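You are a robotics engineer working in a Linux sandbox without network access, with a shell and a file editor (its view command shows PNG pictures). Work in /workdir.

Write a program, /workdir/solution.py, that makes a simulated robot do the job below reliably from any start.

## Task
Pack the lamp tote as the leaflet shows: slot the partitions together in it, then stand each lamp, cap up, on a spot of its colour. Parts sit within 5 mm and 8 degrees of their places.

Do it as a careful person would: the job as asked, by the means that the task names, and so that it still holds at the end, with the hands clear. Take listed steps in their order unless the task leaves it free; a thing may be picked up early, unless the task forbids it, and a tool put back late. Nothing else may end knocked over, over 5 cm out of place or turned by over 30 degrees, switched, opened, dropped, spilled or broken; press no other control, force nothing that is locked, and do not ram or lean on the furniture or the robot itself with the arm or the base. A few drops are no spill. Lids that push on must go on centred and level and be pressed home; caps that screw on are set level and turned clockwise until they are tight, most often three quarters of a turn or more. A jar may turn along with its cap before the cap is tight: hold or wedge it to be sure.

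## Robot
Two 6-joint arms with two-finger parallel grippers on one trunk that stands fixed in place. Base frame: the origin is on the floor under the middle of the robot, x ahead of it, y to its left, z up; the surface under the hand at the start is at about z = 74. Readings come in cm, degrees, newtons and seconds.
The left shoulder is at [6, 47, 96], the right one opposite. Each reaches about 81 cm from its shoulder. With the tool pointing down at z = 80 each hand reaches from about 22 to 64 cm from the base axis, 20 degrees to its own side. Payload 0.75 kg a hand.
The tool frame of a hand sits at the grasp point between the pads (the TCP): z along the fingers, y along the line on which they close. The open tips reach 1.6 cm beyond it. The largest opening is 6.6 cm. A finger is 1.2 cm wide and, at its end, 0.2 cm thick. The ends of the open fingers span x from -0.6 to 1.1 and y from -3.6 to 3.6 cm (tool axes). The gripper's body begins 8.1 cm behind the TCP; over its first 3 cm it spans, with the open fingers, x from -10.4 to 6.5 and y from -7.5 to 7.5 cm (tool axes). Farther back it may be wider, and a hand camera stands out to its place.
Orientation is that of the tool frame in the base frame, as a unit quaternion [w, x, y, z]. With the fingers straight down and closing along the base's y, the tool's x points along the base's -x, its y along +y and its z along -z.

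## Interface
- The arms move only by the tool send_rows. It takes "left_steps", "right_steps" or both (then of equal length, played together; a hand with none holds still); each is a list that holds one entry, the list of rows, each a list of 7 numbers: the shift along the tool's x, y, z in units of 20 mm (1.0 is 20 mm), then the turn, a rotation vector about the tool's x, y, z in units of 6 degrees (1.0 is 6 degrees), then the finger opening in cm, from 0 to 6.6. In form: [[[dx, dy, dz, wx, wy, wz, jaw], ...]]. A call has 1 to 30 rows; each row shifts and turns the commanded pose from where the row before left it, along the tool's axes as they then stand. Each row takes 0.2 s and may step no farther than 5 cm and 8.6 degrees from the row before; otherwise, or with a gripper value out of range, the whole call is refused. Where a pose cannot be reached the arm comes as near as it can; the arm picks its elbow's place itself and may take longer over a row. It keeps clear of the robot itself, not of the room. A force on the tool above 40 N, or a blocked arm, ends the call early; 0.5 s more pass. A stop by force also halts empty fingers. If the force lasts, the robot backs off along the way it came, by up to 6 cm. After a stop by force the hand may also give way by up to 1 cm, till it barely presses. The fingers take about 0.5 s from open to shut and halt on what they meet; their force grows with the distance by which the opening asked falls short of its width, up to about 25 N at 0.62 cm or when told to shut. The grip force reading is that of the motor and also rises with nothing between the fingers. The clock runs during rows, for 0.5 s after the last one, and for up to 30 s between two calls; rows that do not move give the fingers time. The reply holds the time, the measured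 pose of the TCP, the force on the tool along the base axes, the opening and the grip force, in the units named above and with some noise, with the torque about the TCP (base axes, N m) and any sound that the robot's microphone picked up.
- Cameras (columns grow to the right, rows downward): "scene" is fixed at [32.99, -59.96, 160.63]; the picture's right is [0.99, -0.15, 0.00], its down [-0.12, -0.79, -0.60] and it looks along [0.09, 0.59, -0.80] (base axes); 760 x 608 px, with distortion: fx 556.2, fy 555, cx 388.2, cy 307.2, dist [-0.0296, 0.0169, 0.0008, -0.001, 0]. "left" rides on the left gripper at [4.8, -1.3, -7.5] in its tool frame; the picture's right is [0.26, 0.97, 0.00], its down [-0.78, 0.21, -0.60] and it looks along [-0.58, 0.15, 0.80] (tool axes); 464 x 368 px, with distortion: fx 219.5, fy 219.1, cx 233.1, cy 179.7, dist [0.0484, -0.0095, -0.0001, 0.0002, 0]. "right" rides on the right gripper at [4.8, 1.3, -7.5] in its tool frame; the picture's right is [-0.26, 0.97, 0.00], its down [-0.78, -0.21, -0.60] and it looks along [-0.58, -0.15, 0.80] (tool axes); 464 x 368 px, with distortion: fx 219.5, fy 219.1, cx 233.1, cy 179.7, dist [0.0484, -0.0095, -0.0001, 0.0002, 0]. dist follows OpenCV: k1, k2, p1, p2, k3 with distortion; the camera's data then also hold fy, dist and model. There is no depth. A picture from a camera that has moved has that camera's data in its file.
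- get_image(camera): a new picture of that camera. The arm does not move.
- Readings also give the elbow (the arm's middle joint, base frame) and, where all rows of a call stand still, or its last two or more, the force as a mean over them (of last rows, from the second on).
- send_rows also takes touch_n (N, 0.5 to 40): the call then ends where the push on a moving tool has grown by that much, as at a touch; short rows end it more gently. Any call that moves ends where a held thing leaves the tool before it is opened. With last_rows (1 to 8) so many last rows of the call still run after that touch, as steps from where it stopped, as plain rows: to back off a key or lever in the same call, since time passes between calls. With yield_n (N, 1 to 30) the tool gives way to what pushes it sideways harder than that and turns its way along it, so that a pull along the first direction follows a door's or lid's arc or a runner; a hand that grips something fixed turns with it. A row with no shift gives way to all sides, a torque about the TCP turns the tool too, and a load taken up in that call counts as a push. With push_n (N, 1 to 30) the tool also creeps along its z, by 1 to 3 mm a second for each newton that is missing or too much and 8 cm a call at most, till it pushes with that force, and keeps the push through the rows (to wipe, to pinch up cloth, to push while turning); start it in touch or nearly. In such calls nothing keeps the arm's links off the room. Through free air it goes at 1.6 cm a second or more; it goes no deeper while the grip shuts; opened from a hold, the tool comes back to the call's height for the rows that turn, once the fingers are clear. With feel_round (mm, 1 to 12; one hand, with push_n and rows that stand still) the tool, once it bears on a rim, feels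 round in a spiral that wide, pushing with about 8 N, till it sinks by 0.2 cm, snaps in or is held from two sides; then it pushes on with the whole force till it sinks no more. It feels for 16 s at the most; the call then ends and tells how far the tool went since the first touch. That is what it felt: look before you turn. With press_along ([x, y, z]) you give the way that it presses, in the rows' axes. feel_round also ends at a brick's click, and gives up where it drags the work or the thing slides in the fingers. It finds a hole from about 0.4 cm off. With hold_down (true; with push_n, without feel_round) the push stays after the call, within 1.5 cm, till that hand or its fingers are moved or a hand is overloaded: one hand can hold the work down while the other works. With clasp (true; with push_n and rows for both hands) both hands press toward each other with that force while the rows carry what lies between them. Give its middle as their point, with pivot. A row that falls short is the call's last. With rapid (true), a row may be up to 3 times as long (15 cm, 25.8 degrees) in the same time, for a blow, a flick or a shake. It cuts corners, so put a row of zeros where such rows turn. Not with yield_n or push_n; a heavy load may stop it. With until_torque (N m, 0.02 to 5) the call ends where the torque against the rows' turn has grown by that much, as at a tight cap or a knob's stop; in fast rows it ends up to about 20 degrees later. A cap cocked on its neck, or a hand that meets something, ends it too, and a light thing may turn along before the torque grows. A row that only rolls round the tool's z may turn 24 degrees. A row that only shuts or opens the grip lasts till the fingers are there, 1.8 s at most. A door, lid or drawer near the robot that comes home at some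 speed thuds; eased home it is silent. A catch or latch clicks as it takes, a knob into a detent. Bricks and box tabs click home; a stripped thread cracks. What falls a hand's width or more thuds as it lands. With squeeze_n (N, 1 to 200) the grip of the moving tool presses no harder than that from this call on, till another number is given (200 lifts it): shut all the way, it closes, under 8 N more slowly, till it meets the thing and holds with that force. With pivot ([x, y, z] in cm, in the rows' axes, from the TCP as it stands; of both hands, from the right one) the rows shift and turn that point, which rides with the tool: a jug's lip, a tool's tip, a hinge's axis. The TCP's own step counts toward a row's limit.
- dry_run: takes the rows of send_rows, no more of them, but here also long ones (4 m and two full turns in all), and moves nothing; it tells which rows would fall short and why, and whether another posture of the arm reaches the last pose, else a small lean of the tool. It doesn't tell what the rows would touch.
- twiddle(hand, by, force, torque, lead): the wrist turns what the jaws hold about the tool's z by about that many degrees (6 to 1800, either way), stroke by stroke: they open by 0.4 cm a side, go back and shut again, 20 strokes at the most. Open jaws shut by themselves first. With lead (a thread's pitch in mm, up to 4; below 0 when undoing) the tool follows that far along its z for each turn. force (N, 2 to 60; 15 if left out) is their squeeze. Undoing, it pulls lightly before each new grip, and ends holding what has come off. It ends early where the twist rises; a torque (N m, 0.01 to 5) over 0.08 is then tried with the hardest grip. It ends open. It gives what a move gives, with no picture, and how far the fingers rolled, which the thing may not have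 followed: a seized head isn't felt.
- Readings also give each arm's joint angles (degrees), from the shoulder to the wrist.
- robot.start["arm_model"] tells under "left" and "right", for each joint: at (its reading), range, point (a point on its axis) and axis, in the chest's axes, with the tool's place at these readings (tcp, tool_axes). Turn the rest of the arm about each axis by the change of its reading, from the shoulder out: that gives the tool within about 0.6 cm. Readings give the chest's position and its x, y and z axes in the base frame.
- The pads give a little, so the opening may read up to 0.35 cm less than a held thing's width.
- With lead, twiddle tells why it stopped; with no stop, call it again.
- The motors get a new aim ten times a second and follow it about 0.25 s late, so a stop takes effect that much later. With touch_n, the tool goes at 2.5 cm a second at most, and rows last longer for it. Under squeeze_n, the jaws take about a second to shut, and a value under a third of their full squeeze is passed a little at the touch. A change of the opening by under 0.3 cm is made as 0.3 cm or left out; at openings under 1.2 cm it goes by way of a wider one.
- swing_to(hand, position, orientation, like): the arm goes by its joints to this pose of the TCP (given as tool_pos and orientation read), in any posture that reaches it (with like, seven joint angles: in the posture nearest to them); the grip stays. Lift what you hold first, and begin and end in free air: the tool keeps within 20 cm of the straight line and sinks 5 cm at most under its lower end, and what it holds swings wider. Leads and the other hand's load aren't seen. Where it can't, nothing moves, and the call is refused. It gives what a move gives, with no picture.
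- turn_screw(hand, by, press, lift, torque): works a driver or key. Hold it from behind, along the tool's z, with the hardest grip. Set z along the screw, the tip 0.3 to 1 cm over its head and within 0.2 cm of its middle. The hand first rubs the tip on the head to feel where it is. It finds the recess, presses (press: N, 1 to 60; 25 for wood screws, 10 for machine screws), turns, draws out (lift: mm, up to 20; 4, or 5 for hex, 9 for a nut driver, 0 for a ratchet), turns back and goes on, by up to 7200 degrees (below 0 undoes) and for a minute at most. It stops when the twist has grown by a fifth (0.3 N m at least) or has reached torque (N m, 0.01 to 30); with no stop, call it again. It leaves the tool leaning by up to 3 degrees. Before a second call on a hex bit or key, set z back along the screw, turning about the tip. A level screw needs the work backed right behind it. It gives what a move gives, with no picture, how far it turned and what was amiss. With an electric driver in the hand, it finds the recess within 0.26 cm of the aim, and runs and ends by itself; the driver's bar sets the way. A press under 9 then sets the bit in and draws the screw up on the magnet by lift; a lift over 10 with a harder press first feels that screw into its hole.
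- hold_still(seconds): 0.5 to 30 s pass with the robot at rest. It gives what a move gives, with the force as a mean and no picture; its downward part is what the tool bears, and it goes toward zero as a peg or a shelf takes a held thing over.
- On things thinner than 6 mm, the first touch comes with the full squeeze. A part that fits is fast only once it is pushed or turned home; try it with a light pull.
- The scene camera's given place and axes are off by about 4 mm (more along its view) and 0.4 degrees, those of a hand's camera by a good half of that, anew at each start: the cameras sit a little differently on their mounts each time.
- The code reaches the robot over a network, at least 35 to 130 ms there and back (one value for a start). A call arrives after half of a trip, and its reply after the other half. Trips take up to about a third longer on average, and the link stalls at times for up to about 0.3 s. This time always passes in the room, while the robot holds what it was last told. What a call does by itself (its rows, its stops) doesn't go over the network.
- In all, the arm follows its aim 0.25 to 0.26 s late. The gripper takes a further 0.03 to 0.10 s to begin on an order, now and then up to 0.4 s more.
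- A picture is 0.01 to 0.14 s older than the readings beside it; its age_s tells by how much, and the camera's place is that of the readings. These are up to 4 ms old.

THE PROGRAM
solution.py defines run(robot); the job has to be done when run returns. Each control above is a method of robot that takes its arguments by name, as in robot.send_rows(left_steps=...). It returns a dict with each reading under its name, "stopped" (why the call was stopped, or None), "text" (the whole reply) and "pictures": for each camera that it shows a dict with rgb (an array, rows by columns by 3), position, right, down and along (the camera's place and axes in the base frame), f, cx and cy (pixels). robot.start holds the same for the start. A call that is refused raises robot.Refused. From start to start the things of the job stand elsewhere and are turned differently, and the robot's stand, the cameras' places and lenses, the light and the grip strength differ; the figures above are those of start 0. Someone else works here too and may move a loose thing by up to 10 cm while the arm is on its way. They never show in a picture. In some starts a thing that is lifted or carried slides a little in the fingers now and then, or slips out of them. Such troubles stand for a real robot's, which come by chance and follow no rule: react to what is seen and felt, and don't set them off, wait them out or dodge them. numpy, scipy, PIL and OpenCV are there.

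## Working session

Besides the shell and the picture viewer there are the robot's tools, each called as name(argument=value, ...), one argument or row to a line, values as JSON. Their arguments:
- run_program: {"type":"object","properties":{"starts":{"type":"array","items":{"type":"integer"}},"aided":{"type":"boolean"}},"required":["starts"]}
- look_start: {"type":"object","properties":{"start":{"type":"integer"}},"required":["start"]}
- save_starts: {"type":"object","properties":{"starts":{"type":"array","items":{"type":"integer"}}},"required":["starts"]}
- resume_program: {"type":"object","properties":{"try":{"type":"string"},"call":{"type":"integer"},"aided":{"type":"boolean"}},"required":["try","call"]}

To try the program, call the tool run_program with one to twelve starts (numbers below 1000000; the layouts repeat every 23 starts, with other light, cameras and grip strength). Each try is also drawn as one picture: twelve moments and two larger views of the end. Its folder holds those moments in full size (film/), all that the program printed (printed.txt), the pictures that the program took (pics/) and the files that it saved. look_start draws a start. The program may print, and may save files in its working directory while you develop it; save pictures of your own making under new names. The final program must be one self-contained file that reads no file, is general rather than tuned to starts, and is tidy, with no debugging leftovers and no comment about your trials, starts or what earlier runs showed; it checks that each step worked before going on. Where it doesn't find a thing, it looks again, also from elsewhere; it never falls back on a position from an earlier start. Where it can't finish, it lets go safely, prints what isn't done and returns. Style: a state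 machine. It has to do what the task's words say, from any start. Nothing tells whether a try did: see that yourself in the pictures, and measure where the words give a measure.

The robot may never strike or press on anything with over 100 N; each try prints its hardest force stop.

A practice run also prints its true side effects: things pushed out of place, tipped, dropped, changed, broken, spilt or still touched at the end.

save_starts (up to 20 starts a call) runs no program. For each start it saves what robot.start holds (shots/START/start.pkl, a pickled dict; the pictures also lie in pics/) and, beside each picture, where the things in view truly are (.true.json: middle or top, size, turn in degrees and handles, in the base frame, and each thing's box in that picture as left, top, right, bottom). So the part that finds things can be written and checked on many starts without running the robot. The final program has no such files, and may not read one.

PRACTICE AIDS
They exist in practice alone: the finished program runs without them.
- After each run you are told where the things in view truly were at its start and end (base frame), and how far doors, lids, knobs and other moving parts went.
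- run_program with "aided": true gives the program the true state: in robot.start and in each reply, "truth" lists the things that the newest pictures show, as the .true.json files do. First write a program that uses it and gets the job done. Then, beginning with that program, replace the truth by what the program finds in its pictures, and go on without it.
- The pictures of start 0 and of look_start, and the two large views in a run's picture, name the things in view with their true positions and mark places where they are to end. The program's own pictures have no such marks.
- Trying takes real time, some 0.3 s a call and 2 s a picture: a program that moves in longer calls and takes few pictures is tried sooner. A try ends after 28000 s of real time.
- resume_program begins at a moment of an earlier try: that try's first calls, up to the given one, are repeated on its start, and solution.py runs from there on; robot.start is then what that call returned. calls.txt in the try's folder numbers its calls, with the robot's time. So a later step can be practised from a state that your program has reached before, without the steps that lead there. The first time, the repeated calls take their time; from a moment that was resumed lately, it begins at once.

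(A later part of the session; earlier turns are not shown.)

```bash
cd /workdir && cat src/k_job.py
```

```text
# ---------------------------------------------------------------- the job

class Goal:
    """A place in the tote and the kind of thing that belongs there."""

    def __init__(self, shape, x, y=0.0, yaw=0.0):
        self.shape, self.T = shape, flat_pose(x, y, yaw, TOTE.FLOOR)

    def error(self, T):
        """How far off a pose in the tote's frame is, in cm and in degrees."""
        off = inv(self.T) @ T
        middle = self.shape.HEIGHT / 2 * UP
        if self.shape.round:
            turn = np.arccos(np.clip(off[2, 2], -1, 1))
        else:
            turn = min(np.linalg.norm(rotvec((off @ turn)[:3, :3])) for turn in self.shape.TURNS)
        return np.linalg.norm(apply(off, middle) - middle), turn / DEG

    def met_by(self, T, shift):
        return bool((np.array(self.error(T)) < (shift, 8.0)).all())


TOLERANCE = 0.5
STEPS = [[Goal(LONG, 0)]]
STEPS += [[Goal(SHORT, PITCH * x, yaw=np.pi / 2) for x in pair] for pair in ((-1.5, -0.5), (0.5, 1.5))]
STEPS += [[Goal(lamp, *TOTE.spot(lamp.colour, row)[:2]) for row in (-1, 1)] for lamp in LAMPS]
GOALS = [goal for step in STEPS for goal in step]
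# Where on the table the looking begins, and the spots from which the cameras cover the rest of it.
MIDDLE = (42, -4)
SWEEP = [(36, 34), (36, -34), (60, -34), (60, 34), (30, 8), (30, -10), (62, 0), (26, 28), (26, -30), (44, 50),
         (44, -52), (26, 48), (26, -48), (70, -48), (70, 46)]


class Job(Planner):
    """The state machine.  Each state is a method that returns the next state."""

    MAX_TROUBLES = 6
    # A load that does not go in is next aimed a little to one side, then to the other (degrees).
    SKEWS = (0, 0.6, -0.6)

    def __init__(self, robot):
        super().__init__(robot)
        self.thing = self.goal = self.take = self.put = self.onward = self.tow_by = None
        self.hint = np.array(MIDDLE)
        self.shun, self.put_off = [], set()
        self.calibrated = False
        self.corrections = self.misses = 0

    def execute(self):
        state = self.calibrate
        while state is not None:
            try:
                state = state()
            except (Trouble, self.robot.Refused) as trouble:
                print('Trouble in %s: %s' % (state.__name__, trouble))
                self.troubles += 1
                hopeless = self.troubles > self.MAX_TROUBLES + 1
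                state = None if state == self.finish else self.finish if hopeless else self.recover
        left = [goal.shape.name for goal in GOALS if self.occupant(goal, TOLERANCE) is None]
        print('Not done: ' + ', '.join(left) if left else 'The tote is packed.')

    # What is where

    @property
    def carrier(self):
        return next((arm for arm in self.arms if arm.load is not None), None)

    @property
    def giving_up(self):
        return self.troubles >= self.MAX_TROUBLES

    def occupant(self, goal, shift=None):
        """The thing that sits in a place; a good margin is asked for, less so with each correction made."""
        shift = shift or TOLERANCE - 0.08 + 0.03 * self.corrections
        return next((t for t in self.contents(self.tote) if t.shape is goal.shape and goal.met_by(t.T, shift)), None)

    def open_goals(self):
        """The places still to be filled in the first step that is not done."""
        steps = ([goal for goal in step if self.occupant(goal) is None] for step in STEPS)
        return next((goals for goals in steps if goals), [])

    def unpacked(self, shape):
        """The things of a kind that are to be dealt with next: those astray in the tote before any other."""
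        packed = [self.occupant(goal) for goal in GOALS]
        things = [thing for thing in self.resting() if thing.shape is shape and thing not in packed]
        return [thing for thing in things if thing.base is self.tote] or things

    def missing(self):
        """The kinds of which fewer are known than the job needs, but for lamps to be sought when their turn comes."""
        needed = [TOTE, LEAFLET] + [goal.shape for goal in GOALS]
        known = [thing.shape for thing in self.things if not thing.doubted and not (thing.base and thing.base.doubted)]
        return {shape for shape in needed if known.count(shape) < needed.count(shape)} - self.put_off

    def doubt(self, thing):
        """Give up on where a thing was thought to be, and note where to start looking for it."""
        self.hint = self.where(thing)[:2, 3]
        if thing.shape in LAMPS:
            self.things = [t for t in self.things if t is not thing]
        else:
            (thing.base or thing).doubted = True
        raise Trouble('the %s is not seen in its place' % thing.shape.name)

    # Ways of looking

    def go_and_see(self, arm, target, distances, cost, keep_out=()):
        """Take the arm to the best vantage that it can get to; tell whether there was one."""
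        arm.jaw = OPEN
        for q in itertools.islice(self.vantages(arm, target, distances, cost, keep_out), 4):
            corners = self.route(arm, q)
            if corners is not None:
                self.run(arm, corners)
                return True
        return False

    def visit(self, target, distances, cost):
        """Bring the nearer free arm to a vantage of the target; return that arm, if any."""
        for arm in sorted(self.arms, key=lambda arm: np.linalg.norm(arm.chain.shoulder - target)):
            for _ in range(2 if arm.load is None else 0):
                if self.go_and_see(arm, target, distances, cost):
                    return arm
                self.park(self.other(arm))
        return None

    def look_down_on(self, xy, wary=False):
        arm = self.visit(np.r_[xy, TABLE_Z + 2], (28, 34, 40), lambda sight, far: 3 * sight[2] + 0.05 * far)
        return arm and self.look(arm, wary)

    def circle(self, targets):
        """Close views, one of each target, from directions that differ."""
        views, sights = [], []
        for target in targets:
            arm = self.visit(target, (18, 23, 29), lambda sight, far: 3 * sight[2] + 0.08 * far + sum(
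                3 * ramp(sight @ other, 0.85, 1) for other in sights))
            if arm is not None:
                views.append(self.snap(arm))
                self.track_tote(views[-1])
                sights.append(unit(target - views[-1].T[:3, 3]))
        for view in views:
            view.T = self.rig.camera(view.side, view.q)
        return views

    def examine(self, view, found):
        """Look closely at the lamps that a search has found, and at what may be a fallen one."""
        self.things = [thing for thing in self.things if thing not in found]
        if self.missing() & {LONG, SHORT}:
            self.reseat_plates(view)
        for lamp in (lamp for lamp in LAMPS if lamp in self.missing()):
            guesses = [thing.T for thing in found if thing.shape is lamp]
            guesses += [fit.T for fit in self.tumbled(view, lamp)[:3]]
            if guesses:
                self.add_lamp(self.circle([apply(guesses[0], 3 * UP)] * 3), lamp, guesses)

    def telling_vantages(self, arm):
        """Vantages of the tote, those that would teach the calibration most first."""
        def gain(q):
            eye = self.rig.camera(arm.side, q)
            doubt = self.rig.doubt(lambda: eye @ inv(self.rig.camera(arm.side, q)) @ self.rig.tote)
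            return -np.linalg.slogdet(doubt)[1]

        options = self.vantages(arm, self.rig.tote[:3, 3] + 2 * UP, (19, 25),
                                lambda sight, _: 3 * self.rng.random() + 5 * (sight[2] > -0.6))
        return sorted(itertools.islice(options, 25), key=gain)

    def calibrate_arm(self, arm):
        """Show the tote to the arm's camera from several postures; tell whether all views agreed."""
        self.park(self.other(arm))
        jumps, views = self.tote_jumps, 0
        for offset in ((0, 0), (0, 12), (0, -12), (10, 0), (-8, 0)):
            self.go_and_see(arm, self.rig.tote[:3, 3] + [*offset, 2], (28, 32), lambda sight, _: 3 * sight[2])
            if self.track_tote(self.snap(arm)):
                break
        for _ in range(10):
            corners = next(filter(None, (self.route(arm, q) for q in self.telling_vantages(arm))), None)
            if corners is not None:
                self.run(arm, corners)
                views += bool(self.track_tote(self.snap(arm)))
            if views == 6:
                break
        return views == 6 and jumps == self.tote_jumps

    def watch(self, arm, helper, margin=1.06):
        """Look at the tote and the load, also with the helper's camera; return the views."""
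        views = [self.snap(eye) for eye in (helper, arm) if eye is not None]
        found = [self.track_tote(view) for view in views]
        if False in found and True not in found:
            self.doubt(self.tote)
        for view in views:
            view.T = self.rig.camera(view.side, view.q)
        if arm.load is not None:
            self.fit_load(arm, views, margin)
        return views

    def post_helper(self, arm, place, column):
        """Bring the other camera to face a load that goes to this place; return its arm, if it got there."""
        helper, hand = self.other(arm), self.hand(arm)
        target, across = apply(place, [0, 0, 5.5]), (place @ inv(arm.hold))[:3, 1]
        if arm.load.shape is LONG:
            target += 6 * place[:3, 0] * np.sign((helper.chain.shoulder - target) @ place[:3, 0])
        keep_out = np.vstack([self.balls(arm, q, hand) for q in column[::3]]) + [0, 0, 0, 1.0]

        def cost(sight, far):
            return -4 * abs(sight @ across) + 4 * abs(sight[2] + 0.65) + 0.08 * far

        return helper if self.go_and_see(helper, target, (18, 23, 29), cost, keep_out) else None

    # Ways of moving

    def pass_through(self, arm, poses, learn=True):
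        path = [self.rig.motors(arm.side, T) for T in poses]
        if any(q is None for q in path):
            raise Trouble('the place is beyond the %s arm' % arm.side)
        if not arm.follow(path, learn):
            raise Trouble('the %s arm was stopped: %s' % (arm.side, arm.stopped))

    def glide(self, arm, T, step=0.8, learn=True):
        """Take the tool straight to the pose T."""
        start = arm.T
        way = twist_between(start, T)
        n = max(1, int(np.ceil(arm.miss(T) / step)))
        self.pass_through(arm, [twisted(start, way * (k + 1) / n) for k in range(n)], learn)

    def column_at(self, arm, T, depth):
        column = self.column(arm, T, self.hand(arm), depth)
        if column is None:
            raise Trouble('the place is beyond the %s arm' % arm.side)
        return column

    def rise(self, arm, depth):
        """Go up to the travel level, plumb for as much of this depth as the arm can."""
        start, hand = arm.T, self.hand(arm)
        depth = min(depth, self.ascent(arm, start, hand, 0.3)[-1][2, 3] - start[2, 3])
        depth = next((d for d in (depth, depth / 2) if self.column(arm, start, hand, d, -0.3)), 0.3)
        self.pass_through(arm, [shifted(start, 0.3 * UP)] + self.ascent(arm, start, hand, depth)[1:])

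    def let_go(self, arm, base, place, depth):
        """Open the hand over a load that has come to rest at about this place, and rise."""
        thing = arm.load
        T = shifted(place, (self.where(thing) - place)[:3, 3] * [1, 1, 0])
        arm.grip(max(thing.shape.jaw(T) - 0.4, arm.width + 0.9))
        arm.load = None
        thing.base, thing.cov = base, on_table(2, 0.2)
        thing.T = T if base is None else inv(self.where(base)) @ T
        self.rise(arm, depth)

    def lower(self, arm, place):
        """Lower the load to a pose; tell whether it got there."""
        T = place @ inv(arm.hold)
        T = shifted(T, -arm.load.shape.DRIFT * unit(self.wrist(arm, T) * [1, 1, 0]))
        self.glide(arm, T, 0.6, False)
        if arm.T[2, 3] - T[2, 3] > 0.3:
            self.glide(arm, shifted(T, -0.4 * UP), 0.6, False)
        return arm.T[2, 3] - T[2, 3] < 0.35

    # The states

    def calibrate(self):
        self.rig.put_tote(flat_pose(*MIDDLE, 0))
        self.seek_leaflet(self.overview())
        self.calibrated = all(self.calibrate_arm(arm) for arm in self.arms[::-1])
        if self.calibrated:
            return self.survey
        self.rig.forget()
        self.things = [thing for thing in self.things if thing is not self.tote]
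        raise Trouble('the views of the tote do not agree')

    def survey(self):
        for k, xy in enumerate(SWEEP):
            if k >= 5 and not self.missing():
                break
            self.look_down_on(xy)
        return self.search if self.missing() else self.choose

    def choose(self):
        goals = self.open_goals()
        if not goals or self.giving_up:
            return self.finish if goals else self.inspect
        things, self.tow_by, self.misses = self.unpacked(goals[0].shape), None, 0
        if not things:
            self.put_off.clear()
            raise Trouble('no %s is known' % goals[0].shape.name)
        self.corrections += things[0].base is self.tote
        for slack in (1.0, 0.3):
            targets = {goal: self.sites(things[0], self.rig.tote @ goal.T, self.tote, slack) for goal in goals}
            sources = {thing: self.sites(thing, self.where(thing), thing.base, slack) for thing in things}
            plans = {(thing, goal): self.direct(sources[thing], targets[goal]) for thing in things for goal in goals}
            if min(cost for cost, _ in plans.values()) > DETOUR_COST + 2:
                self.find_clearings()
                for thing, goal in plans:
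                    detour = self.indirect(thing, sources[thing], targets[goal])
                    plans[thing, goal] = min(plans[thing, goal], detour, key=first)
                    if detour[0] < DETOUR_COST + 5:
                        break

            def total(pair):
                rest = [min(plans[later][0], 8) for later in plans if not set(later) & set(pair)]
                return plans[pair][0] + 1.05 * min(rest, default=0)

            self.thing, self.goal = min(plans, key=total)
            self.take = plans[self.thing, self.goal][1]
            if self.take is not None:
                return self.fetch
        for self.thing in things:
            if self.thing.base is not None and self.thing.base.shape in HOLDERS:
                self.take, self.tow_by = self.towing(self.thing)
                if self.take is not None:
                    return self.fetch
        self.shun = [T[:2, 3] for T in [self.where(things[0]), self.rig.tote @ goals[0].T]]
        self.goal, (self.thing, self.take) = None, self.obstacle(self.shun)
        if self.take is None:
            raise Trouble('no grip is found for the %s' % goals[0].shape.name)
        self.troubles += 0.5
        return self.fetch

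    def sight(self, arm, thing, take, close):
        """Look at a thing that is about to be taken; the tool's pose for it, or None if the plan no longer fits."""
        before, seen = self.where(thing), thing.base or thing
        view = self.look(arm)
        if thing.base is self.tote:
            self.recheck([view])
        elif seen in view.denies or close and seen not in view.confirms:
            self.doubt(thing)
        elif thing.base is not None:
            self.fit_seated(view, thing)
        site = Site(self, arm, thing, self.where(thing), thing.base, 0)
        T = site.place @ take.turn @ take.grip
        return T if distance(before, site.place) < 1.0 and np.isfinite(site.crowding(T, take.grip)) else None

    def fetch(self):
        thing, take, arm = self.thing, self.take, self.take.arm
        arm.jaw = jaw = thing.shape.jaw(self.where(thing))
        arm.sync()
        self.travel(arm, self.column_at(arm, self.where(thing) @ take.turn @ take.grip, take.depth))
        T = self.sight(arm, thing, take, False)
        if T is not None:
            self.pass_through(arm, self.ascent(arm, T, self.hand(arm), take.depth)[:3:-1] + [shifted(T, 3 * UP)])
            T = self.sight(arm, thing, take, True)
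        if T is None:
            self.rise(arm, 0.3)
            return self.choose
        arm.settle(shifted(T, 3 * UP), 0.2)
        self.glide(arm, T)
        arm.settle(T, 0.3, 4)
        if arm.miss(T) > 0.5 or not arm.take(thing, T, take.grip):
            arm.grip(jaw)
            raise Trouble('the fingers did not get hold of the %s' % thing.shape.name)
        if self.tow_by is not None:
            return self.tow
        self.rise(arm, take.depth)
        arm.check_load()
        if thing.shape.round:
            self.fit_load(arm, [self.snap(arm)])
        return self.carry

    def tow(self):
        arm, thing, holder = self.carrier, self.thing, self.thing.base
        holder.T, holder.cov = twisted(holder.T, self.tow_by), on_table(2, 0.5)
        upright = pose(turn_z(flat_of(self.take.turn)[2]))
        arm.load = None
        self.glide(arm, holder.T @ thing.T @ upright @ self.take.grip, 0.4, False)
        arm.grip(thing.shape.JAW + 0.6)
        self.rise(arm, TABLE_DEPTH)
        self.look(arm)
        return self.choose

    def carry(self):
        arm, thing = self.carrier, self.thing
        grip = inv(arm.hold)
        if self.goal is None or self.giving_up:
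            self.find_clearings(self.shun)
            self.onward = self.aside(arm, thing, grip)
            if self.onward is None:
                raise Trouble('no room is found for the %s' % thing.shape.name)
            return self.set_down
        place = self.rig.tote @ self.goal.T
        self.put = Site(self, arm, thing, place, self.tote, 0.15).access(grip)
        if self.put is not None and self.put.cost < DETOUR_COST + 1:
            return self.insert
        self.find_clearings()
        for lying, slack in itertools.product((False, True)[:1 + thing.shape.round], (1.0, 0.3)):
            targets = self.sites(thing, place, self.tote, slack)
            self.onward = self.relay(arm, thing, grip, targets, lying) if thing.shape.round else \
                self.pass_on(arm, thing, targets)
            if self.put is not None and (self.onward is None or self.onward[0] > self.put.cost - 1.5):
                return self.insert
            if self.onward is not None:
                return self.set_down if thing.shape.round else self.hand_over
        raise Trouble('no way on is found for the %s' % thing.shape.name)

    def set_down(self):
        arm = self.carrier
        _, place, put = self.onward
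        place = place @ put.turn
        self.travel(arm, self.column_at(arm, place @ inv(arm.hold), put.depth))
        view = self.look(arm)
        self.fit_load(arm, [view])
        if self.space(0).gaps(moved_balls(place, self.thing.shape.balls())).min() < 0.5:
            return self.carry
        column = self.column_at(arm, place @ inv(arm.hold), put.depth)
        self.pass_through(arm, [self.rig.tool(arm.side, q) for q in column[:0:-1]])
        if not self.lower(arm, shifted(place, -0.05 * UP)):
            raise Trouble('the %s does not come down on the table' % self.thing.shape.name)
        self.let_go(arm, None, place, put.depth)
        self.look(arm)
        return self.choose

    def hand_over(self):
        giver, thing = self.carrier, self.thing
        taker = self.other(giver)
        grip, place = self.onward[2:]
        self.travel(giver, [self.solve(giver, place @ inv(giver.hold))])
        taker.jaw = thing.shape.JAW
        taker.sync()
        self.run(taker, self.route(taker, self.solve(taker, place @ grip @ self.BACK_OFF)))
        self.fit_load(giver, [self.snap(giver), self.snap(taker)])
        if self.hands_apart(thing.shape, inv(giver.hold), grip) < 0.5:
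            return self.carry
        T = self.where(thing) @ grip
        taker.settle(T @ self.BACK_OFF, 0.2)
        self.glide(taker, T)
        taker.settle(T, 0.12, 4)
        if taker.miss(T) > 0.5 or not taker.take(thing, T, grip):
            taker.grip(thing.shape.JAW)
            self.glide(taker, T @ self.BACK_OFF)
            raise Trouble('the other hand did not get hold of the %s' % thing.shape.name)
        giver.grip(thing.shape.JAW)
        giver.load = None
        self.glide(giver, giver.T @ self.BACK_OFF)
        self.fit_load(taker, [self.snap(giver), self.snap(taker)])
        self.park(giver)
        return self.carry

    def insert(self):
        arm, thing, local = self.carrier, self.thing, self.goal.T @ self.put.turn
        planned = self.rig.tote @ local
        column = self.column_at(arm, planned @ inv(arm.hold), TOTE_DEPTH)
        self.travel(arm, column)
        helper = self.post_helper(arm, planned, column)
        self.watch(arm, helper)
        place = self.rig.tote @ local
        site = Site(self, arm, thing, place, self.tote, 0)
        if distance(planned, place) > 1.0 or not np.isfinite(site.crowding(place @ inv(arm.hold), inv(arm.hold))):
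            return self.carry
        skew = -np.sign(arm.chain.shoulder[1]) * self.SKEWS[self.misses % len(self.SKEWS)] * DEG
        (above, check), *stages = thing.shape.entry(inv(arm.hold), skew)
        self.glide(arm, place @ above @ inv(arm.hold))
        if check:
            self.watch(arm, helper)
        T = self.rig.tote @ local @ above @ inv(arm.hold)
        arm.settle(T)
        if arm.miss(T) > 0.5:
            raise Trouble('the %s does not come to rest over its place' % thing.shape.name)
        for stage, check in stages:
            through = self.lower(arm, self.rig.tote @ local @ stage)
            if through and check:
                self.rig.loosen_tote(0.1, 0.4)
                self.watch(arm, helper, 1.5)
                P = thing.shape.balls()[:, :3]
                off = (apply(inv(self.rig.tote @ local @ stage) @ self.where(thing), P) - P)[P[:, 2] < 5]
                through = max(abs(off[:, :2]).max(), off[:, 2].max()) < 0.55
            if not through:
                self.rig.loosen_tote(0.2, 1.0)
                self.misses += 1
                raise Trouble('the %s does not go in' % thing.shape.name)
        self.let_go(arm, self.tote, self.rig.tote @ local, TOTE_DEPTH)
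        self.rig.loosen_tote(0.1, 0.4)
        self.recheck(self.watch(arm, helper))
        self.troubles *= self.occupant(self.goal) is None
        return self.choose

    def inspect(self):
        for thing in self.recheck(self.circle([apply(self.rig.tote, [x, 0, 6]) for x in (-4, -9, 4, 9)])):
            if thing.shape.round:
                self.doubt(thing)
        return self.choose if self.open_goals() else self.finish

    def recover(self):
        for arm in self.arms:
            arm.sync()
            if arm.load is not None and not arm.holds():
                self.hint = self.where(arm.load)[:2, 3]
                self.things.remove(arm.load)
                arm.load = None
            if arm.load is None and arm.width < SHORT.JAW - 0.5:
                arm.grip(SHORT.JAW)
            self.rise(arm, TOTE_DEPTH)
        return self.resume

    def resume(self):
        if self.giving_up:
            return self.finish if self.carrier is None else self.carry
        if not self.calibrated:
            return self.calibrate
        return self.search if self.missing() else self.choose if self.carrier is None else self.carry

    def search(self):
        around = [self.hint + 11 * heading(a)[:2] for a in np.arange(4) * np.pi / 2]
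        for xy in [self.hint, None] + around + SWEEP:
            known = list(self.things)
            view = self.overview() if xy is None else self.look_down_on(xy, True)
            if xy is None:
                self.review(view)
            if view is not None:
                self.examine(view, [thing for thing in self.things if thing not in known and thing.shape.round])
            if not self.missing():
                return self.resume
        if all(shape.round and (self.unpacked(shape) or shape is not self.open_goals()[0].shape)
               for shape in self.missing()):
            self.put_off |= self.missing()
            return self.resume
        self.troubles += self.MAX_TROUBLES / 2 - 1
        raise Trouble('not found: ' + ', '.join(shape.name for shape in self.missing()))

    def finish(self):
        for arm in self.arms:
            self.rise(arm, 1.0)
        for arm in self.arms:
            self.park(arm)


def run(robot):
    Job(robot).execute()
```

```bash
cd /workdir && cat src/j_plan.py src/i_eyes.py
```

```text
# ---------------------------------------------------------------- choosing grips

# A load enters the tote plumb from this far above its place; elsewhere less will do.
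TOTE_DEPTH, TABLE_DEPTH = 5.7, 3.0
DETOUR_COST = 3.0


def around_z(T):
    return [pose(turn_z(a * DEG)) @ T for a in range(0, 360, 45)]


class Access:
    """How an arm gets at a thing in some place: its tool goes to place @ turn @ grip."""

    def __init__(self, arm, turn, grip, depth, cost):
        self.arm, self.turn, self.grip, self.depth, self.cost = arm, turn, grip, depth, cost


class Site:
    """A place of a thing as one arm sees it; works out and remembers the access for each grip.

    slack (0 to 1) sets the margins: wide in a plan, narrower as it is carried out.
    """

    def __init__(self, planner, arm, thing, place, base, slack, turns=None):
        self.planner, self.arm, self.shape, self.place, self.slack = planner, arm, thing.shape, place, slack
        self.in_tote = base is planner.tote
        self.depth = TOTE_DEPTH if self.in_tote else TABLE_DEPTH
        self.turns = turns or thing.shape.TURNS
        self.space = planner.space(without=[thing])
        self.known = {}

    def access(self, grip):
        key = grip.tobytes()
            self.known[key] = self.work_out(grip)

    def options(self):
        """The cost and the access of each grip that the arm has on the thing here, cheapest first."""
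        return sorted(((cost + access.cost, access) for grip, cost in self.shape.grips
                       for access in [self.access(grip)] if access), key=first)

    def work_out(self, grip):
        options, best = [], None
        for turn in self.turns:
            T = self.place @ turn @ grip
            q = self.planner.solve(self.arm, T, self.slack)
            if q is not None:
                askew = min((T[2, 1] / 0.13) ** 2, 4 * abs(T[2, 1]) / 0.26)
                steep = 5 * self.in_tote * ramp(-T[2, 2], 0.62, 0.5)
                options.append((self.planner.strain(self.arm, T, q) + askew + steep + self.planner.whim(), turn))
        for strain, turn in sorted(options, key=first):
            if best is not None and strain >= best.cost:
                break
            cost = strain + self.crowding(self.place @ turn @ grip, grip)
            if cost < (np.inf if best is None else best.cost):
                best = Access(self.arm, turn, grip, self.depth, cost)
        return best

    def crowding(self, T, grip):
        """What the lack of room on the way down to the tool pose T costs; infinite without any."""
        hand, load = hand_balls(self.shape.jaw(self.place)), moved_balls(inv(grip), self.shape.balls())
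        least = 0.25 * self.slack
        if self.space.gaps(moved_balls(T, hand)).min() < least:
            return np.inf
        path = self.planner.column(self.arm, T, np.vstack([hand, load]), self.depth, self.slack)
        if path is None:
            return np.inf
        balls = np.array([self.planner.balls(self.arm, q, hand) for q in path])
        gaps = self.space.gaps(balls.reshape(-1, 4)).reshape(len(path), -1).min(0)
        fingers, rest = gaps[:FINGER_BALLS].min(), gaps[FINGER_BALLS:].min()
        for q in path:
            above = self.planner.rig.tool(self.arm.side, q)
            if np.linalg.norm(above[:2, 3] - T[:2, 3]) > 0.1 and self.space.gaps(moved_balls(above, load)).min() < 0:
                return np.inf
        if fingers < least or rest < 0.2 + 2 * least:
            return np.inf
        return 1.5 * ramp(fingers, 0.7, 0.2) + 3 * ramp(fingers, 0.4, 0.1) + 1.5 * ramp(rest, 2.0, 0.6)


class Planner(Looker):
    """Chooses who takes a thing how, so that it can be put in its place."""

    BACK_OFF = pose(None, -5.0 * UP)

    def __init__(self, robot):
        super().__init__(robot)
        self.clearings = []

    def strain(self, arm, T, q):
        """What a posture costs for coming near the arm's limits."""
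        _, shoulder, _, roll, bend, turn = q / DEG
        return (0.6 * ramp(self.stretch(arm, T), 55, 60) ** 2 + 0.3 * (roll / 90) ** 2 + 0.3 * (turn / 120) ** 2
                + ramp(bend, 35, 14) + 0.4 * ramp(shoulder, 63, 69))

    def sites(self, thing, place, base, slack):
        return {arm: Site(self, arm, thing, place, base, slack) for arm in self.arms}

    def direct(self, sources, targets):
        """The cost and the access of the best grip with which one arm can both take and put."""
        best = np.inf, None
        for arm in self.arms:
            for grip, cost in sources[arm].shape.grips:
                if cost >= best[0]:
                    break
                put = targets[arm].access(grip)
                take = put and sources[arm].access(grip)
                if take and cost + take.cost + put.cost < best[0]:
                    best = cost + take.cost + put.cost, take
        return best

    def indirect(self, thing, sources, targets, lay=True):
        """The like for a grip after which the thing is set down or changes hands on its way."""
        if thing.shape.round:
            options = sorted((option for arm in self.arms for option in sources[arm].options()), key=first)
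            for lying, (cost, take) in itertools.product((False, True)[:1 + lay], options[:8]):
                onward = self.relay(take.arm, thing, take.grip, targets, lying)
                if onward:
                    return DETOUR_COST + cost + onward[0], take
            return np.inf, None
        plans = []
        for arm in self.arms:
            holds = [(cost, take.grip) for cost, take in sources[arm].options()]
            found = holds and self.meeting(arm, thing, holds, self.puts(targets[self.other(arm)]), 1.3)
            if found:
                plans.append((DETOUR_COST + found[0], sources[arm].access(found[1])))
        return min(plans, key=first, default=(np.inf, None))

    def towing(self, thing):
        """Access to a partition that is too far off to be lifted, and the twist that draws its holder nearer."""
        holder, options = thing.base, []
        home, inside = holder.T, self.contents(holder)
        room = self.space(0, without=[holder] + inside)
        body = np.vstack([holder.shape.balls()] + [moved_balls(t.T, t.shape.balls()) for t in inside])
        for arm in self.arms:
            site = Site(self, arm, thing, self.where(thing), holder, 0.5, thing.shape.LEANS)
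            takes = site.options()[:12]
            for far, turn in itertools.product((2, 3, 4), (0, -8, 8, -16, 16)) if takes else []:
                way = np.r_[turn * DEG * UP, far * unit((arm.chain.shoulder - home[:3, 3]) * [1, 1, 0])]
                if min(room.gaps(moved_balls(twisted(home, way * t), body)).min() for t in (0.5, 1)) > 0.7:
                    holder.T = twisted(home, way)
                    after = Site(self, arm, thing, self.where(thing), holder, 1.0)
                    holder.T = home
                    options += [(cost + end.cost + 0.1 * far + 0.02 * abs(turn), take, way)
                                for cost, take in takes for end in [after.access(take.grip)] if end]
        return min(options, key=first, default=(0, None, None))[1:]

    def find_clearings(self, shun=()):
        """List places on the bare mat, far from those to shun, with the room around; the handiest first."""
        known = self.mat & (self.space(0).gaps(np.c_[TABLE, np.tile([TABLE_Z + 1, 0], (len(TABLE), 1))]) > 0.5)
        shape = len(np.unique(TABLE[:, 0])), -1
        room = 0.8 * cv2.distanceTransform(np.pad(known.reshape(shape), 1).astype(np.uint8), cv2.DIST_L2, 5)[1:-1, 1:-1]
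        room = room.ravel()
        far = np.max([np.linalg.norm(TABLE - arm.chain.shoulder[:2], axis=1) for arm in self.arms], axis=0)
        cost = np.where(room > 3.6, ramp(far, 54, 80) * 3 + 1.5 * ramp(room, 6.5, 3.6), np.inf)
        for xy in shun:
            cost[np.linalg.norm(TABLE - xy, axis=1) < 15] = np.inf
        self.clearings = []
        while np.isfinite(cost.min()) and len(self.clearings) < 40:
            k = cost.argmin()
            self.clearings.append((TABLE[k], room[k]))
            cost[np.linalg.norm(TABLE - TABLE[k], axis=1) < 3] = np.inf

    def rests(self, arm, thing, grip, postures):
        """The clearings at which the arm can set a thing down in one of these postures: the sites and the access."""
        space = self.space(0, without=[thing])
        for (xy, _), posture in itertools.product(self.clearings, postures):
            place = flat_pose(*xy, 0) @ posture
            if space.gaps(moved_balls(place, thing.shape.balls())).min() > 0.9:
                sites = self.sites(thing, place, None, 1.0)
                put = sites[arm].access(grip)
                if put:
                    yield sites, put

    def relay(self, arm, thing, grip, targets, lying=False):
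        """Cost, place and access for setting a lamp down where it can be taken on toward its spot."""
        postures = around_z(thing.shape.fallen(thing.shape.LYING)) if lying else [np.eye(4)]
        for sites, put in itertools.islice(self.rests(arm, thing, grip, postures), 30):
            cost = (self.indirect(thing, sites, targets, False) if lying else self.direct(sites, targets))[0]
            if np.isfinite(cost):
                return cost + put.cost, sites[arm].place, put
        return None

    def aside(self, arm, thing, grip):
        """The like for a thing that is just to be set down."""
        for sites, put in self.rests(arm, thing, grip, around_z(np.eye(4))[:1 if thing.shape.round else 8]):
            return put.cost, sites[arm].place, put
        return None

    def obstacle(self, spots):
        """The nearest lamp that stands close by one of these spots and can be set aside, with the access to it."""
        self.find_clearings(spots)
        lamps = [(cdist([thing.T[:2, 3]], spots).min(), thing) for thing in self.contents(None) if thing.shape.round]
        for far, thing in sorted(lamps, key=first):
            for site in self.sites(thing, thing.T, None, 0.5).values() if 1 < far < 14 else []:
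                for _, take in site.options()[:4]:
                    if self.aside(take.arm, thing, take.grip):
                        return thing, take
        return None, None

    def hands_apart(self, shape, one, other):
        """The least gap between two hands that come to these grips of a thing, or leave them."""
        hand = hand_balls(shape.JAW)
        a, b = (np.vstack([moved_balls(grip @ pose(None, -back * UP), hand) for back in (0, 2.5)])
                for grip in (one, other))
        return (cdist(a[:, :3], b[:, :3]) - a[:, 3:] - b[:, 3]).min()

    def puts(self, target):
        """Costs and grips with which a partition can be put in a site, whichever way round."""
        return [(cost, turn @ put.grip) for cost, put in target.options() for turn in target.shape.TURNS]

    def meeting(self, giver, thing, holds, others, apart):
        """The best way to hand a partition over, given each hand's choice of (cost, grip).

        Returns the cost, the two grips and the pose in the air, or None.
        """
        if not others:
            return None
        costs, bodies = zip(*[(np.array([cost for cost, _ in grips]), [apply(grip, -12 * UP) for _, grip in grips])
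                              for grips in (holds, others)])
        pairs = np.argwhere(cdist(*bodies) > 14.5)
        pairs = pairs[np.argsort(costs[0][pairs[:, 0]] + costs[1][pairs[:, 1]])]
        roomy = ((i, j) for i, j in pairs if self.hands_apart(thing.shape, holds[i][1], others[j][1]) > apart)
        for i, j in itertools.islice(roomy, 60):
            found = self.air_pose(thing, {giver: holds[i][1], self.other(giver): others[j][1]})
            if found:
                return costs[0][i] + costs[1][j] + found[0], holds[i][1], others[j][1], found[1]
        return None

    def pass_on(self, giver, thing, targets):
        """The meeting that takes a held partition on: to the hand that puts it in, or there and back for a new grip."""
        taker, hold = self.other(giver), [(0, inv(giver.hold))]
        found = self.meeting(giver, thing, hold, self.puts(targets[taker]), 0.9)
        if found:
            return found
        free = [(cost, turn @ grip) for grip, cost in thing.shape.grips for turn in thing.shape.TURNS
                if self.hands_apart(thing.shape, hold[0][1], turn @ grip) > 1.3]
        back = free and self.meeting(taker, thing, free, self.puts(targets[giver]), 1.3)
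        return self.meeting(giver, thing, hold, [(0, back[1])], 0.9) if back else None

    def air_pose(self, thing, grips):
        """Cost and pose of a thing that both arms hold with ease, if possible over bare mat."""
        places = [(xy, ramp(room, 8, 3.6)) for xy, room in self.clearings[:5]] + [((34, 0), 2.0)]
        options = []
        for (xy, risk), yaw, pitch in itertools.product(places, (60, 90, 120, 240, 270, 300), (-30, -15, 0, 15, 30)):
            T = pose(turn_z(yaw * DEG) @ turn_y(pitch * DEG), [*xy, 0])
            parts = np.vstack([thing.shape.balls()] + [moved_balls(grip, hand_balls(thing.shape.JAW))
                                                       for grip in grips.values()])
            T[2, 3] = TRAVEL_Z + 1.6 - (apply(T, parts[:, :3])[:, 2] - parts[:, 3]).min()
            near, back = ({arm: self.solve(arm, T @ grip @ way) for arm, grip in grips.items()}
                          for way in (np.eye(4), self.BACK_OFF))
            if all(near[arm] is not None and back[arm] is not None for arm in grips):
                strain = sum(self.strain(arm, T @ grips[arm], near[arm]) for arm in grips)
                options.append((risk + strain, T, near, back))
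        space, hand = self.space(TRAVEL_Z), hand_balls(thing.shape.JAW)
        for cost, T, *postures in sorted(options, key=first):
            a, b = (np.vstack([self.balls(arm, q[arm], hand) for q in postures]) for arm in grips)
            if space.gaps(np.vstack([a, b])).min() > 1.5 and Space(0, balls=a).gaps(b).min() > 0.8:
                return cost, T
        return None


# ---------------------------------------------------------------- looking

TABLE = grid(np.arange(18, 82, 0.8), np.arange(-62, 62, 0.8))


def on_table(turn, shift):
    """The doubt of a thing that rests on the table."""
    return spread(np.array([0.02, 0.02, turn]), np.array([shift, shift, 0.01]))


class Looker(Mover):
    """Finds the things in the cameras' pictures and keeps track of them."""

    def __init__(self, robot):
        super().__init__(robot)
        self.gains = {}
        self.tote_jumps = 0
        self.mat = np.zeros(len(TABLE), bool)

    def picture(self, camera):
        view = View(self.robot.get_image(camera=camera)['pictures'][camera], self.gains.get(camera))
        self.gains[camera], view.side = view.gain, camera
        return view

    def snap(self, arm):
        """A view from the arm's camera, placed by the calibration, with the robot masked out."""
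< truncated lines 290-291 >
...m.q = view.q = self.rig.motors_of(arm.side, view.T, arm.q)
        view.T, view.doubt = self.rig.camera(arm.side, view.q), spread(0.15, 0.06)
        view.block_fingers(arm.T, arm.width, 5)
        view.block_fingers(other.T, other.width, 3)
        view.block_balls(self.balls(other, other.q, hand_balls(other.width))[FINGER_BALLS:])
        return view

    def overview(self):
        view = self.picture('scene')
        for arm in self.arms:
            view.block_balls(self.balls(arm, arm.q, hand_balls(arm.width)))
        return view

    def look(self, arm, wary=False):
        """Take a view, bring all that it shows up to date, and return it."""
        view = self.snap(arm)
        self.track_tote(view)
        self.review(view, wary)
        return view

    def contents(self, base):
        return [thing for thing in self.resting() if thing.base is base]

    def body(self, thing):
        """The thing together with what stands in it."""
        inside = [(t.shape, t.T) for t in self.contents(thing)]
        return Group([(thing.shape, np.eye(4))] + inside) if inside else thing.shape

    def screens(self, without=()):
        """Boxes that hide what lies behind them."""
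        return [STAND] + [b for thing in self.things if thing not in without
                          for b in thing.shape.boxes(self.where(thing))]

    def vacated(self, view, thing):
        """Whether the view shows bare mat where the thing should be."""
        P = apply(self.where(thing), np.vstack([M for kind, M in thing.shape.marks() if kind != 'mat']))
        mat, seen = view.lookup(view.kind('mat'), view.project(P))
        seen &= ~hidden(view.T[:3, 3], P, self.screens([thing] + self.contents(thing)))
        return seen.sum() >= 4 and mat[seen].mean() > 0.5

    def colour_at(self, view, T, screens):
        """The colour that the glass of a lamp in this pose shows; None if none is clear."""
        eye = view.T[:3, 3]
        P = apply(T, LAMPS[0].glass(apply(inv(T), eye)))
        uv = view.project(P[view.sees(P) & ~hidden(eye, P, screens)])
        shares = [view.lookup(view.kind(name), uv)[0].sum() / (len(uv) + 4) for name in COLOURS]
        return int(np.argmax(shares)) if max(shares) > 0.28 else None

    def places(self, view, centre=None, radius=0.0, yaws=(0,), thin=1):
        """Places (x, y, yaw) on the table that lie in the view, within the radius of centre if given."""
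        xy = TABLE[(np.rint((TABLE - TABLE[0]) / 0.8) % thin == 0).all(1)]
        if centre is not None:
            xy = xy[np.linalg.norm(xy - centre[:2], axis=1) < radius]
        else:
            xy = xy[view.sees(np.c_[xy, np.full(len(xy), TABLE_Z + 2)])]
        if view.side != 'scene':
            xy = xy[np.linalg.norm(xy - view.T[:2, 3], axis=1) < 48]
        return np.c_[np.repeat(xy, len(yaws), 0), np.tile(yaws, len(xy))]

    def sightings(self, view, body, places, count, screens, cov=on_table(3, 1), rest=np.eye(4), marks=None):
        """Fits of the body, posed by rest, from those places at which its marks show best."""
        marks = [(kind, apply(rest, M)) for kind, M in marks or body.marks()]
        for T, score in propose(view, marks, places, count, 2.0) if len(places) else []:
            if score > 0.45:
                fit = Fit([view], body, T @ rest, cov, screens, True)
                if fit.share > 0.3:
                    yield Fit([view], body, fit.T, cov / 4, screens, True)

    def track_tote(self, view):
        """Fit the tote, seeking it if it is not in its place, and learn from it.

        Tell whether it was found; None if the view shows too little of its place to say.
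        """
        def expected():
            return self.rig.tote_in(view)

        known = self.tote in self.things
        screens, cov = self.screens([self.tote]), self.rig.doubt(expected)
        fit = Fit([view], TOTE, self.rig.tote, cov + on_table(0.7, 0.2), screens)
        if known and not self.tote.doubted:
            slight = fit.hits < 50 and (fit.seen < 25 or fit.share > 0.7)
            if slight or distance(view.T, fit.T) > 48:
                return None
        if not known or not fit.good(0.75, 50):
            yaws = flat_of(self.rig.tote)[2] + np.arange(-45, 46, 3) * DEG if known else np.arange(0, 360, 4) * DEG
            places = self.places(view, self.rig.tote[:3, 3], 13 if known else 26, yaws, 1 if known else 2)
            rough = on_table(2.5, 0.8) + cov * min(1.0, 0.8 / max(cov[5, 5], 1e-3))
            for T, _ in propose(view, self.body(self.tote).marks(), places, 3, 1.5):
                rival = Fit([view], TOTE, T, rough, screens)
                if rival.hits * rival.share > 1.1 * fit.hits * fit.share:
                    fit = rival
        if not fit.good(0.62, 50):
            return None if known and fit.good(0.5, 30) and distance(fit.T, self.rig.tote) < 0.4 else False
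        off = twist_between(self.rig.tote, fit.T)
        if not known:
            self.rig.put_tote(fit.T)
            self.things.append(self.tote)
        elif off @ np.linalg.solve(cov + fit.doubt, off) > 5.5 ** 2:
            self.rig.put_tote(twisted(self.rig.tote, off * [0, 0, 1, 1, 1, 0]), 1.0, 3.0)
            self.tote_jumps += 1
        self.rig.learn(expected, fit)
        self.tote.doubted = False
        view.T = self.rig.camera(view.side, view.q)
        return True

    def refit(self, view, thing):
        """Fit a thing on the table close to its known place; None if too little of it is in sight."""
        screens = self.screens([thing] + self.contents(thing))
        fit = Fit([view], self.body(thing), thing.T, thing.cov + on_table(0.6, 0.2), screens, True)
        if fit.seen < 30 or fit.hits < 25 and fit.share > 0.4:
            return None
        if thing.shape.round and self.colour_at(view, fit.T, screens) not in (None, thing.shape.colour):
            return False
        if fit.good():
            if np.trace(fit.doubt[3:, 3:]) < 3 * np.trace(thing.cov[3:, 3:]) + 0.01 or distance(fit.T, thing.T) > 0.4:
                thing.T, thing.cov = fit.T, fit.doubt
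        return fit.good()

    def review(self, view, wary=False):
        """Check the things on the table against the view, and add those that it newly shows.

        A lamp is given up once its place is seen bare or, when wary, once it does not fit there.
        """
        mat, seen = view.lookup(view.kind('mat'), view.project(np.c_[TABLE, np.full(len(TABLE), TABLE_Z)]))
        self.mat |= seen & (mat > 0.7) & (TABLE[:, 0] < view.T[0, 3] + 8) | (TABLE[:, 0] > 32) & seen & (mat > 0.7)
        view.confirms, view.denies = [], []
        for thing in self.contents(None):
            if thing is not self.tote:
                found = self.refit(view, thing)
                if thing.shape in HOLDERS and (found is False or thing.doubted):
                    found = self.seek_holder(view, thing)
                if found:
                    thing.doubted = False
                    view.confirms.append(thing)
                elif thing.shape in LAMPS and (wary and found is False or self.vacated(view, thing)):
                    self.things.remove(thing)
                    view.denies.append(thing)
                elif found is False:
                    view.denies.append(thing)
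        shapes = [thing.shape for thing in self.things]
        if LEAFLET not in shapes:
            self.seek_leaflet(view)
        for holder in HOLDERS:
            if holder not in shapes:
                self.add_holder(view, holder)
        self.seek_lamps(view)

    def seek_leaflet(self, view):
        places = self.places(view, np.array([72, 0]), 32, np.arange(-32, 33, 4) * DEG, 2)
        places = places[places[:, 0] > 56]
        for fit in self.sightings(view, LEAFLET, places, 1, self.screens()):
            if fit.good(0.7, 30) and np.linalg.eigvalsh(fit.info[3:5, 3:5])[0] > 3:
                self.things.append(Thing(LEAFLET, fit.T, cov=fit.doubt))

    def best_holder(self, view, body, places, screens):
        fits = [fit for fit in self.sightings(view, body, places, 5, screens) if fit.good(0.55, 60)]
        return max(fits, key=lambda fit: fit.merit, default=None)

    def add_holder(self, view, holder):
        body = Group([(holder, np.eye(4))] + [(holder.plate, seat) for seat in holder.seats])
        places = self.places(view, yaws=np.arange(0, 180, 5) * DEG)
        card, _ = view.lookup(view.kind('card'), view.project(np.c_[places[:, :2], np.full(len(places), TABLE_Z + 1)]))
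        fit = self.best_holder(view, body, places[card > 0.3], self.screens())
        if fit is not None and fit.hits > 80:
            thing = Thing(holder, fit.T, cov=fit.doubt)
            self.things += [thing] + [Thing(holder.plate, seat, thing) for seat in holder.seats]
            view.confirms.append(thing)

    def seek_holder(self, view, thing):
        places = self.places(view, thing.T[:3, 3], 13, flat_of(thing.T)[2] + np.arange(-45, 46, 5) * DEG)
        fit = self.best_holder(view, self.body(thing), places, self.screens([thing] + self.contents(thing)))
        if fit is not None:
            thing.T, thing.cov = fit.T, fit.doubt
        return fit is not None

    def seek_lamps(self, view):
        places = self.places(view)
        places = places[self.space(0).gaps(np.c_[places[:, :2], np.tile([TABLE_Z + 1, 1.2], (len(places), 1))]) > 0]
        for lamp in LAMPS:
            for fit in self.sightings(view, lamp, places, 3, self.screens()):
                free = self.space(0).gaps(np.array([np.r_[fit.T[:3, 3] + UP, 1.2]]))[0] > 0
                if free and fit.good(0.58, 30) and self.colour_at(view, fit.T, self.screens()) == lamp.colour:
                    self.things.append(Thing(lamp, fit.T, cov=fit.doubt))
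                    view.confirms.append(self.things[-1])

    def tumbled(self, view, lamp):
        """Fits of a lamp that is not yet known, in any posture, on the table or on the tote; the best first."""
        fits, screens, space = [], self.screens(), self.space(0)
        everywhere = self.places(view, yaws=np.arange(0, 360, 20) * DEG)
        for places, height in ((everywhere, 0), (everywhere[self.over_tote(everywhere)], 4.3)):
            glass = np.c_[places[:, :2], np.tile([TABLE_Z + height + 2.3, 1.0], (len(places), 1))]
            paint, _ = view.lookup(view.kind(COLOURS[lamp.colour]), view.project(glass[:, :3]))
            places = places[paint > 0.4][space.gaps(glass[paint > 0.4]) > 0]
            for tilt in (20, 45, 70, lamp.LYING):
                fits += self.sightings(view, lamp, places, 3, screens, spread(9, 0.6),
                                       shifted(lamp.fallen(tilt), height * UP), lamp.side_marks())
        fits = [fit for fit in fits if fit.good(0.48, 26) and self.has_room(lamp, fit.T)]
        return sorted(fits, key=lambda fit: -fit.merit)

    def over_tote(self, P):
        return (abs(apply(inv(self.rig.tote), P)[..., :2]) < TOTE.HALF).all(-1)

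    def has_room(self, lamp, T):
        """Whether a lamp in this pose would be clear of the known things and of the table."""
        return self.space().gaps(moved_balls(T, lamp.balls())).min() > -1.2

    def add_lamp(self, views, lamp, guesses):
        """Add a lamp in the posture on which several views agree, if there is one."""
        guesses = guesses + [fit.T for view in views for fit in self.tumbled(view, lamp)[:2]]
        fits = [Fit(views, lamp, T, spread(5, 0.5), self.screens(), True) for T in guesses]
        fit = max((fit for fit in fits if self.has_room(lamp, fit.T)), key=lambda fit: fit.merit, default=None)
        if fit is not None and fit.good(0.45, 55):
            T, cov, in_tote = fit.T, fit.doubt, self.over_tote(apply(fit.T, 1.6 * UP))
            ground = TABLE_Z + TOTE.FLOOR * in_tote
            if abs(lamp.lowest(T) - ground) < 0.7:
                T = shifted(T, (ground - lamp.lowest(T)) * UP)
                T = Fit(views, lamp, T, spread(np.array([1, 1, 2]), np.array([0.2, 0.2, 0.03])), self.screens(), True).T
                if T[2, 2] > np.cos(9 * DEG):
                    T, cov = flat_pose(*apply(T, 5 * UP)[:2], 0, ground), on_table(1, 0.2)
            self.things.append(Thing(lamp, inv(self.rig.tote) @ T, self.tote) if in_tote else Thing(lamp, T, cov=cov))

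    def reseat_plates(self, view):
        """Add the partitions that stand in a holder's seat which was thought empty."""
        for holder in (thing for thing in view.confirms if thing.shape in HOLDERS):
            for seat in holder.shape.seats:
                if all(abs(thing.T[1, 3] - seat[1, 3]) > 1 for thing in self.contents(holder)):
                    thing = Thing(holder.shape.plate, seat, holder)
                    if self.fit_seated(view, thing):
                        self.things.append(thing)

    def fit_seated(self, view, thing):
        """Fit a partition in its holder, along which it can slide; None if too little of it is in sight."""
        T = self.where(thing)
        cov = seen_from(T, spread(np.array([0.5, 0.3, 0.3]), np.array([0.4, 0.05, 0.03])), T[:3, 3])
        fit = Fit([view], thing.shape, T, cov, self.screens([thing]))
        if fit.good(0.55, 20):
            thing.T = thing.T @ pose(None, (inv(T) @ fit.T)[:3, 3] * [1, 0, 0])
        return fit.good(0.55, 20) if fit.seen >= 25 else None

    def fit_load(self, arm, views, margin=1.06):
        """Find how the load sits in the fingers; a far slide has to fit better, by the margin, than a slight one."""
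        arm.check_load()
        T, pads, screens = self.where(arm.load), arm.T @ pose(None, PAD * UP), self.screens([arm.load])

        def attempt(slack, slide=0.0):
            cov = spread(np.array([0.8, 2.5 * slack, 0.8]), np.array([0.2 * slack, 0.06, 0.25 * slack]))
            return Fit(views, arm.load.shape, shifted(T, slide * UP), seen_from(pads, cov, T[:3, 3]), screens)

        near, far = attempt(1), attempt(3)
        if len(views) > 1 and not (near.good() or far.good()):
            far = max(far, attempt(3, -1.5), attempt(3, 1.5), key=lambda fit: fit.hits)
        fit = far if far.hits > margin * near.hits + 2 else near
        if fit.good(0.5, 24):
            arm.hold = inv(arm.T) @ fit.T

    def recheck(self, views):
        """Measure anew how the things in the tote stand; return those whose places look empty."""
        gone = []
        for thing in self.contents(self.tote):
            T, screens = self.where(thing), self.screens([thing])
            fit = Fit(views, thing.shape, T, spread(np.array([0.3, 0.3, 1.5]), np.array([0.15, 0.15, 0.03])), screens)
            if fit.share < 0.5:
                loose = Fit(views, thing.shape, T, spread(5, 0.5), screens)
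                fit = loose if loose.good(0.6, 2 * fit.hits + 10) else fit
            if fit.good(0.42, 25):
                thing.T = inv(self.rig.tote) @ fit.T
            elif fit.seen > 60 and fit.share < 0.25:
                gone.append(thing)
        return gone
```

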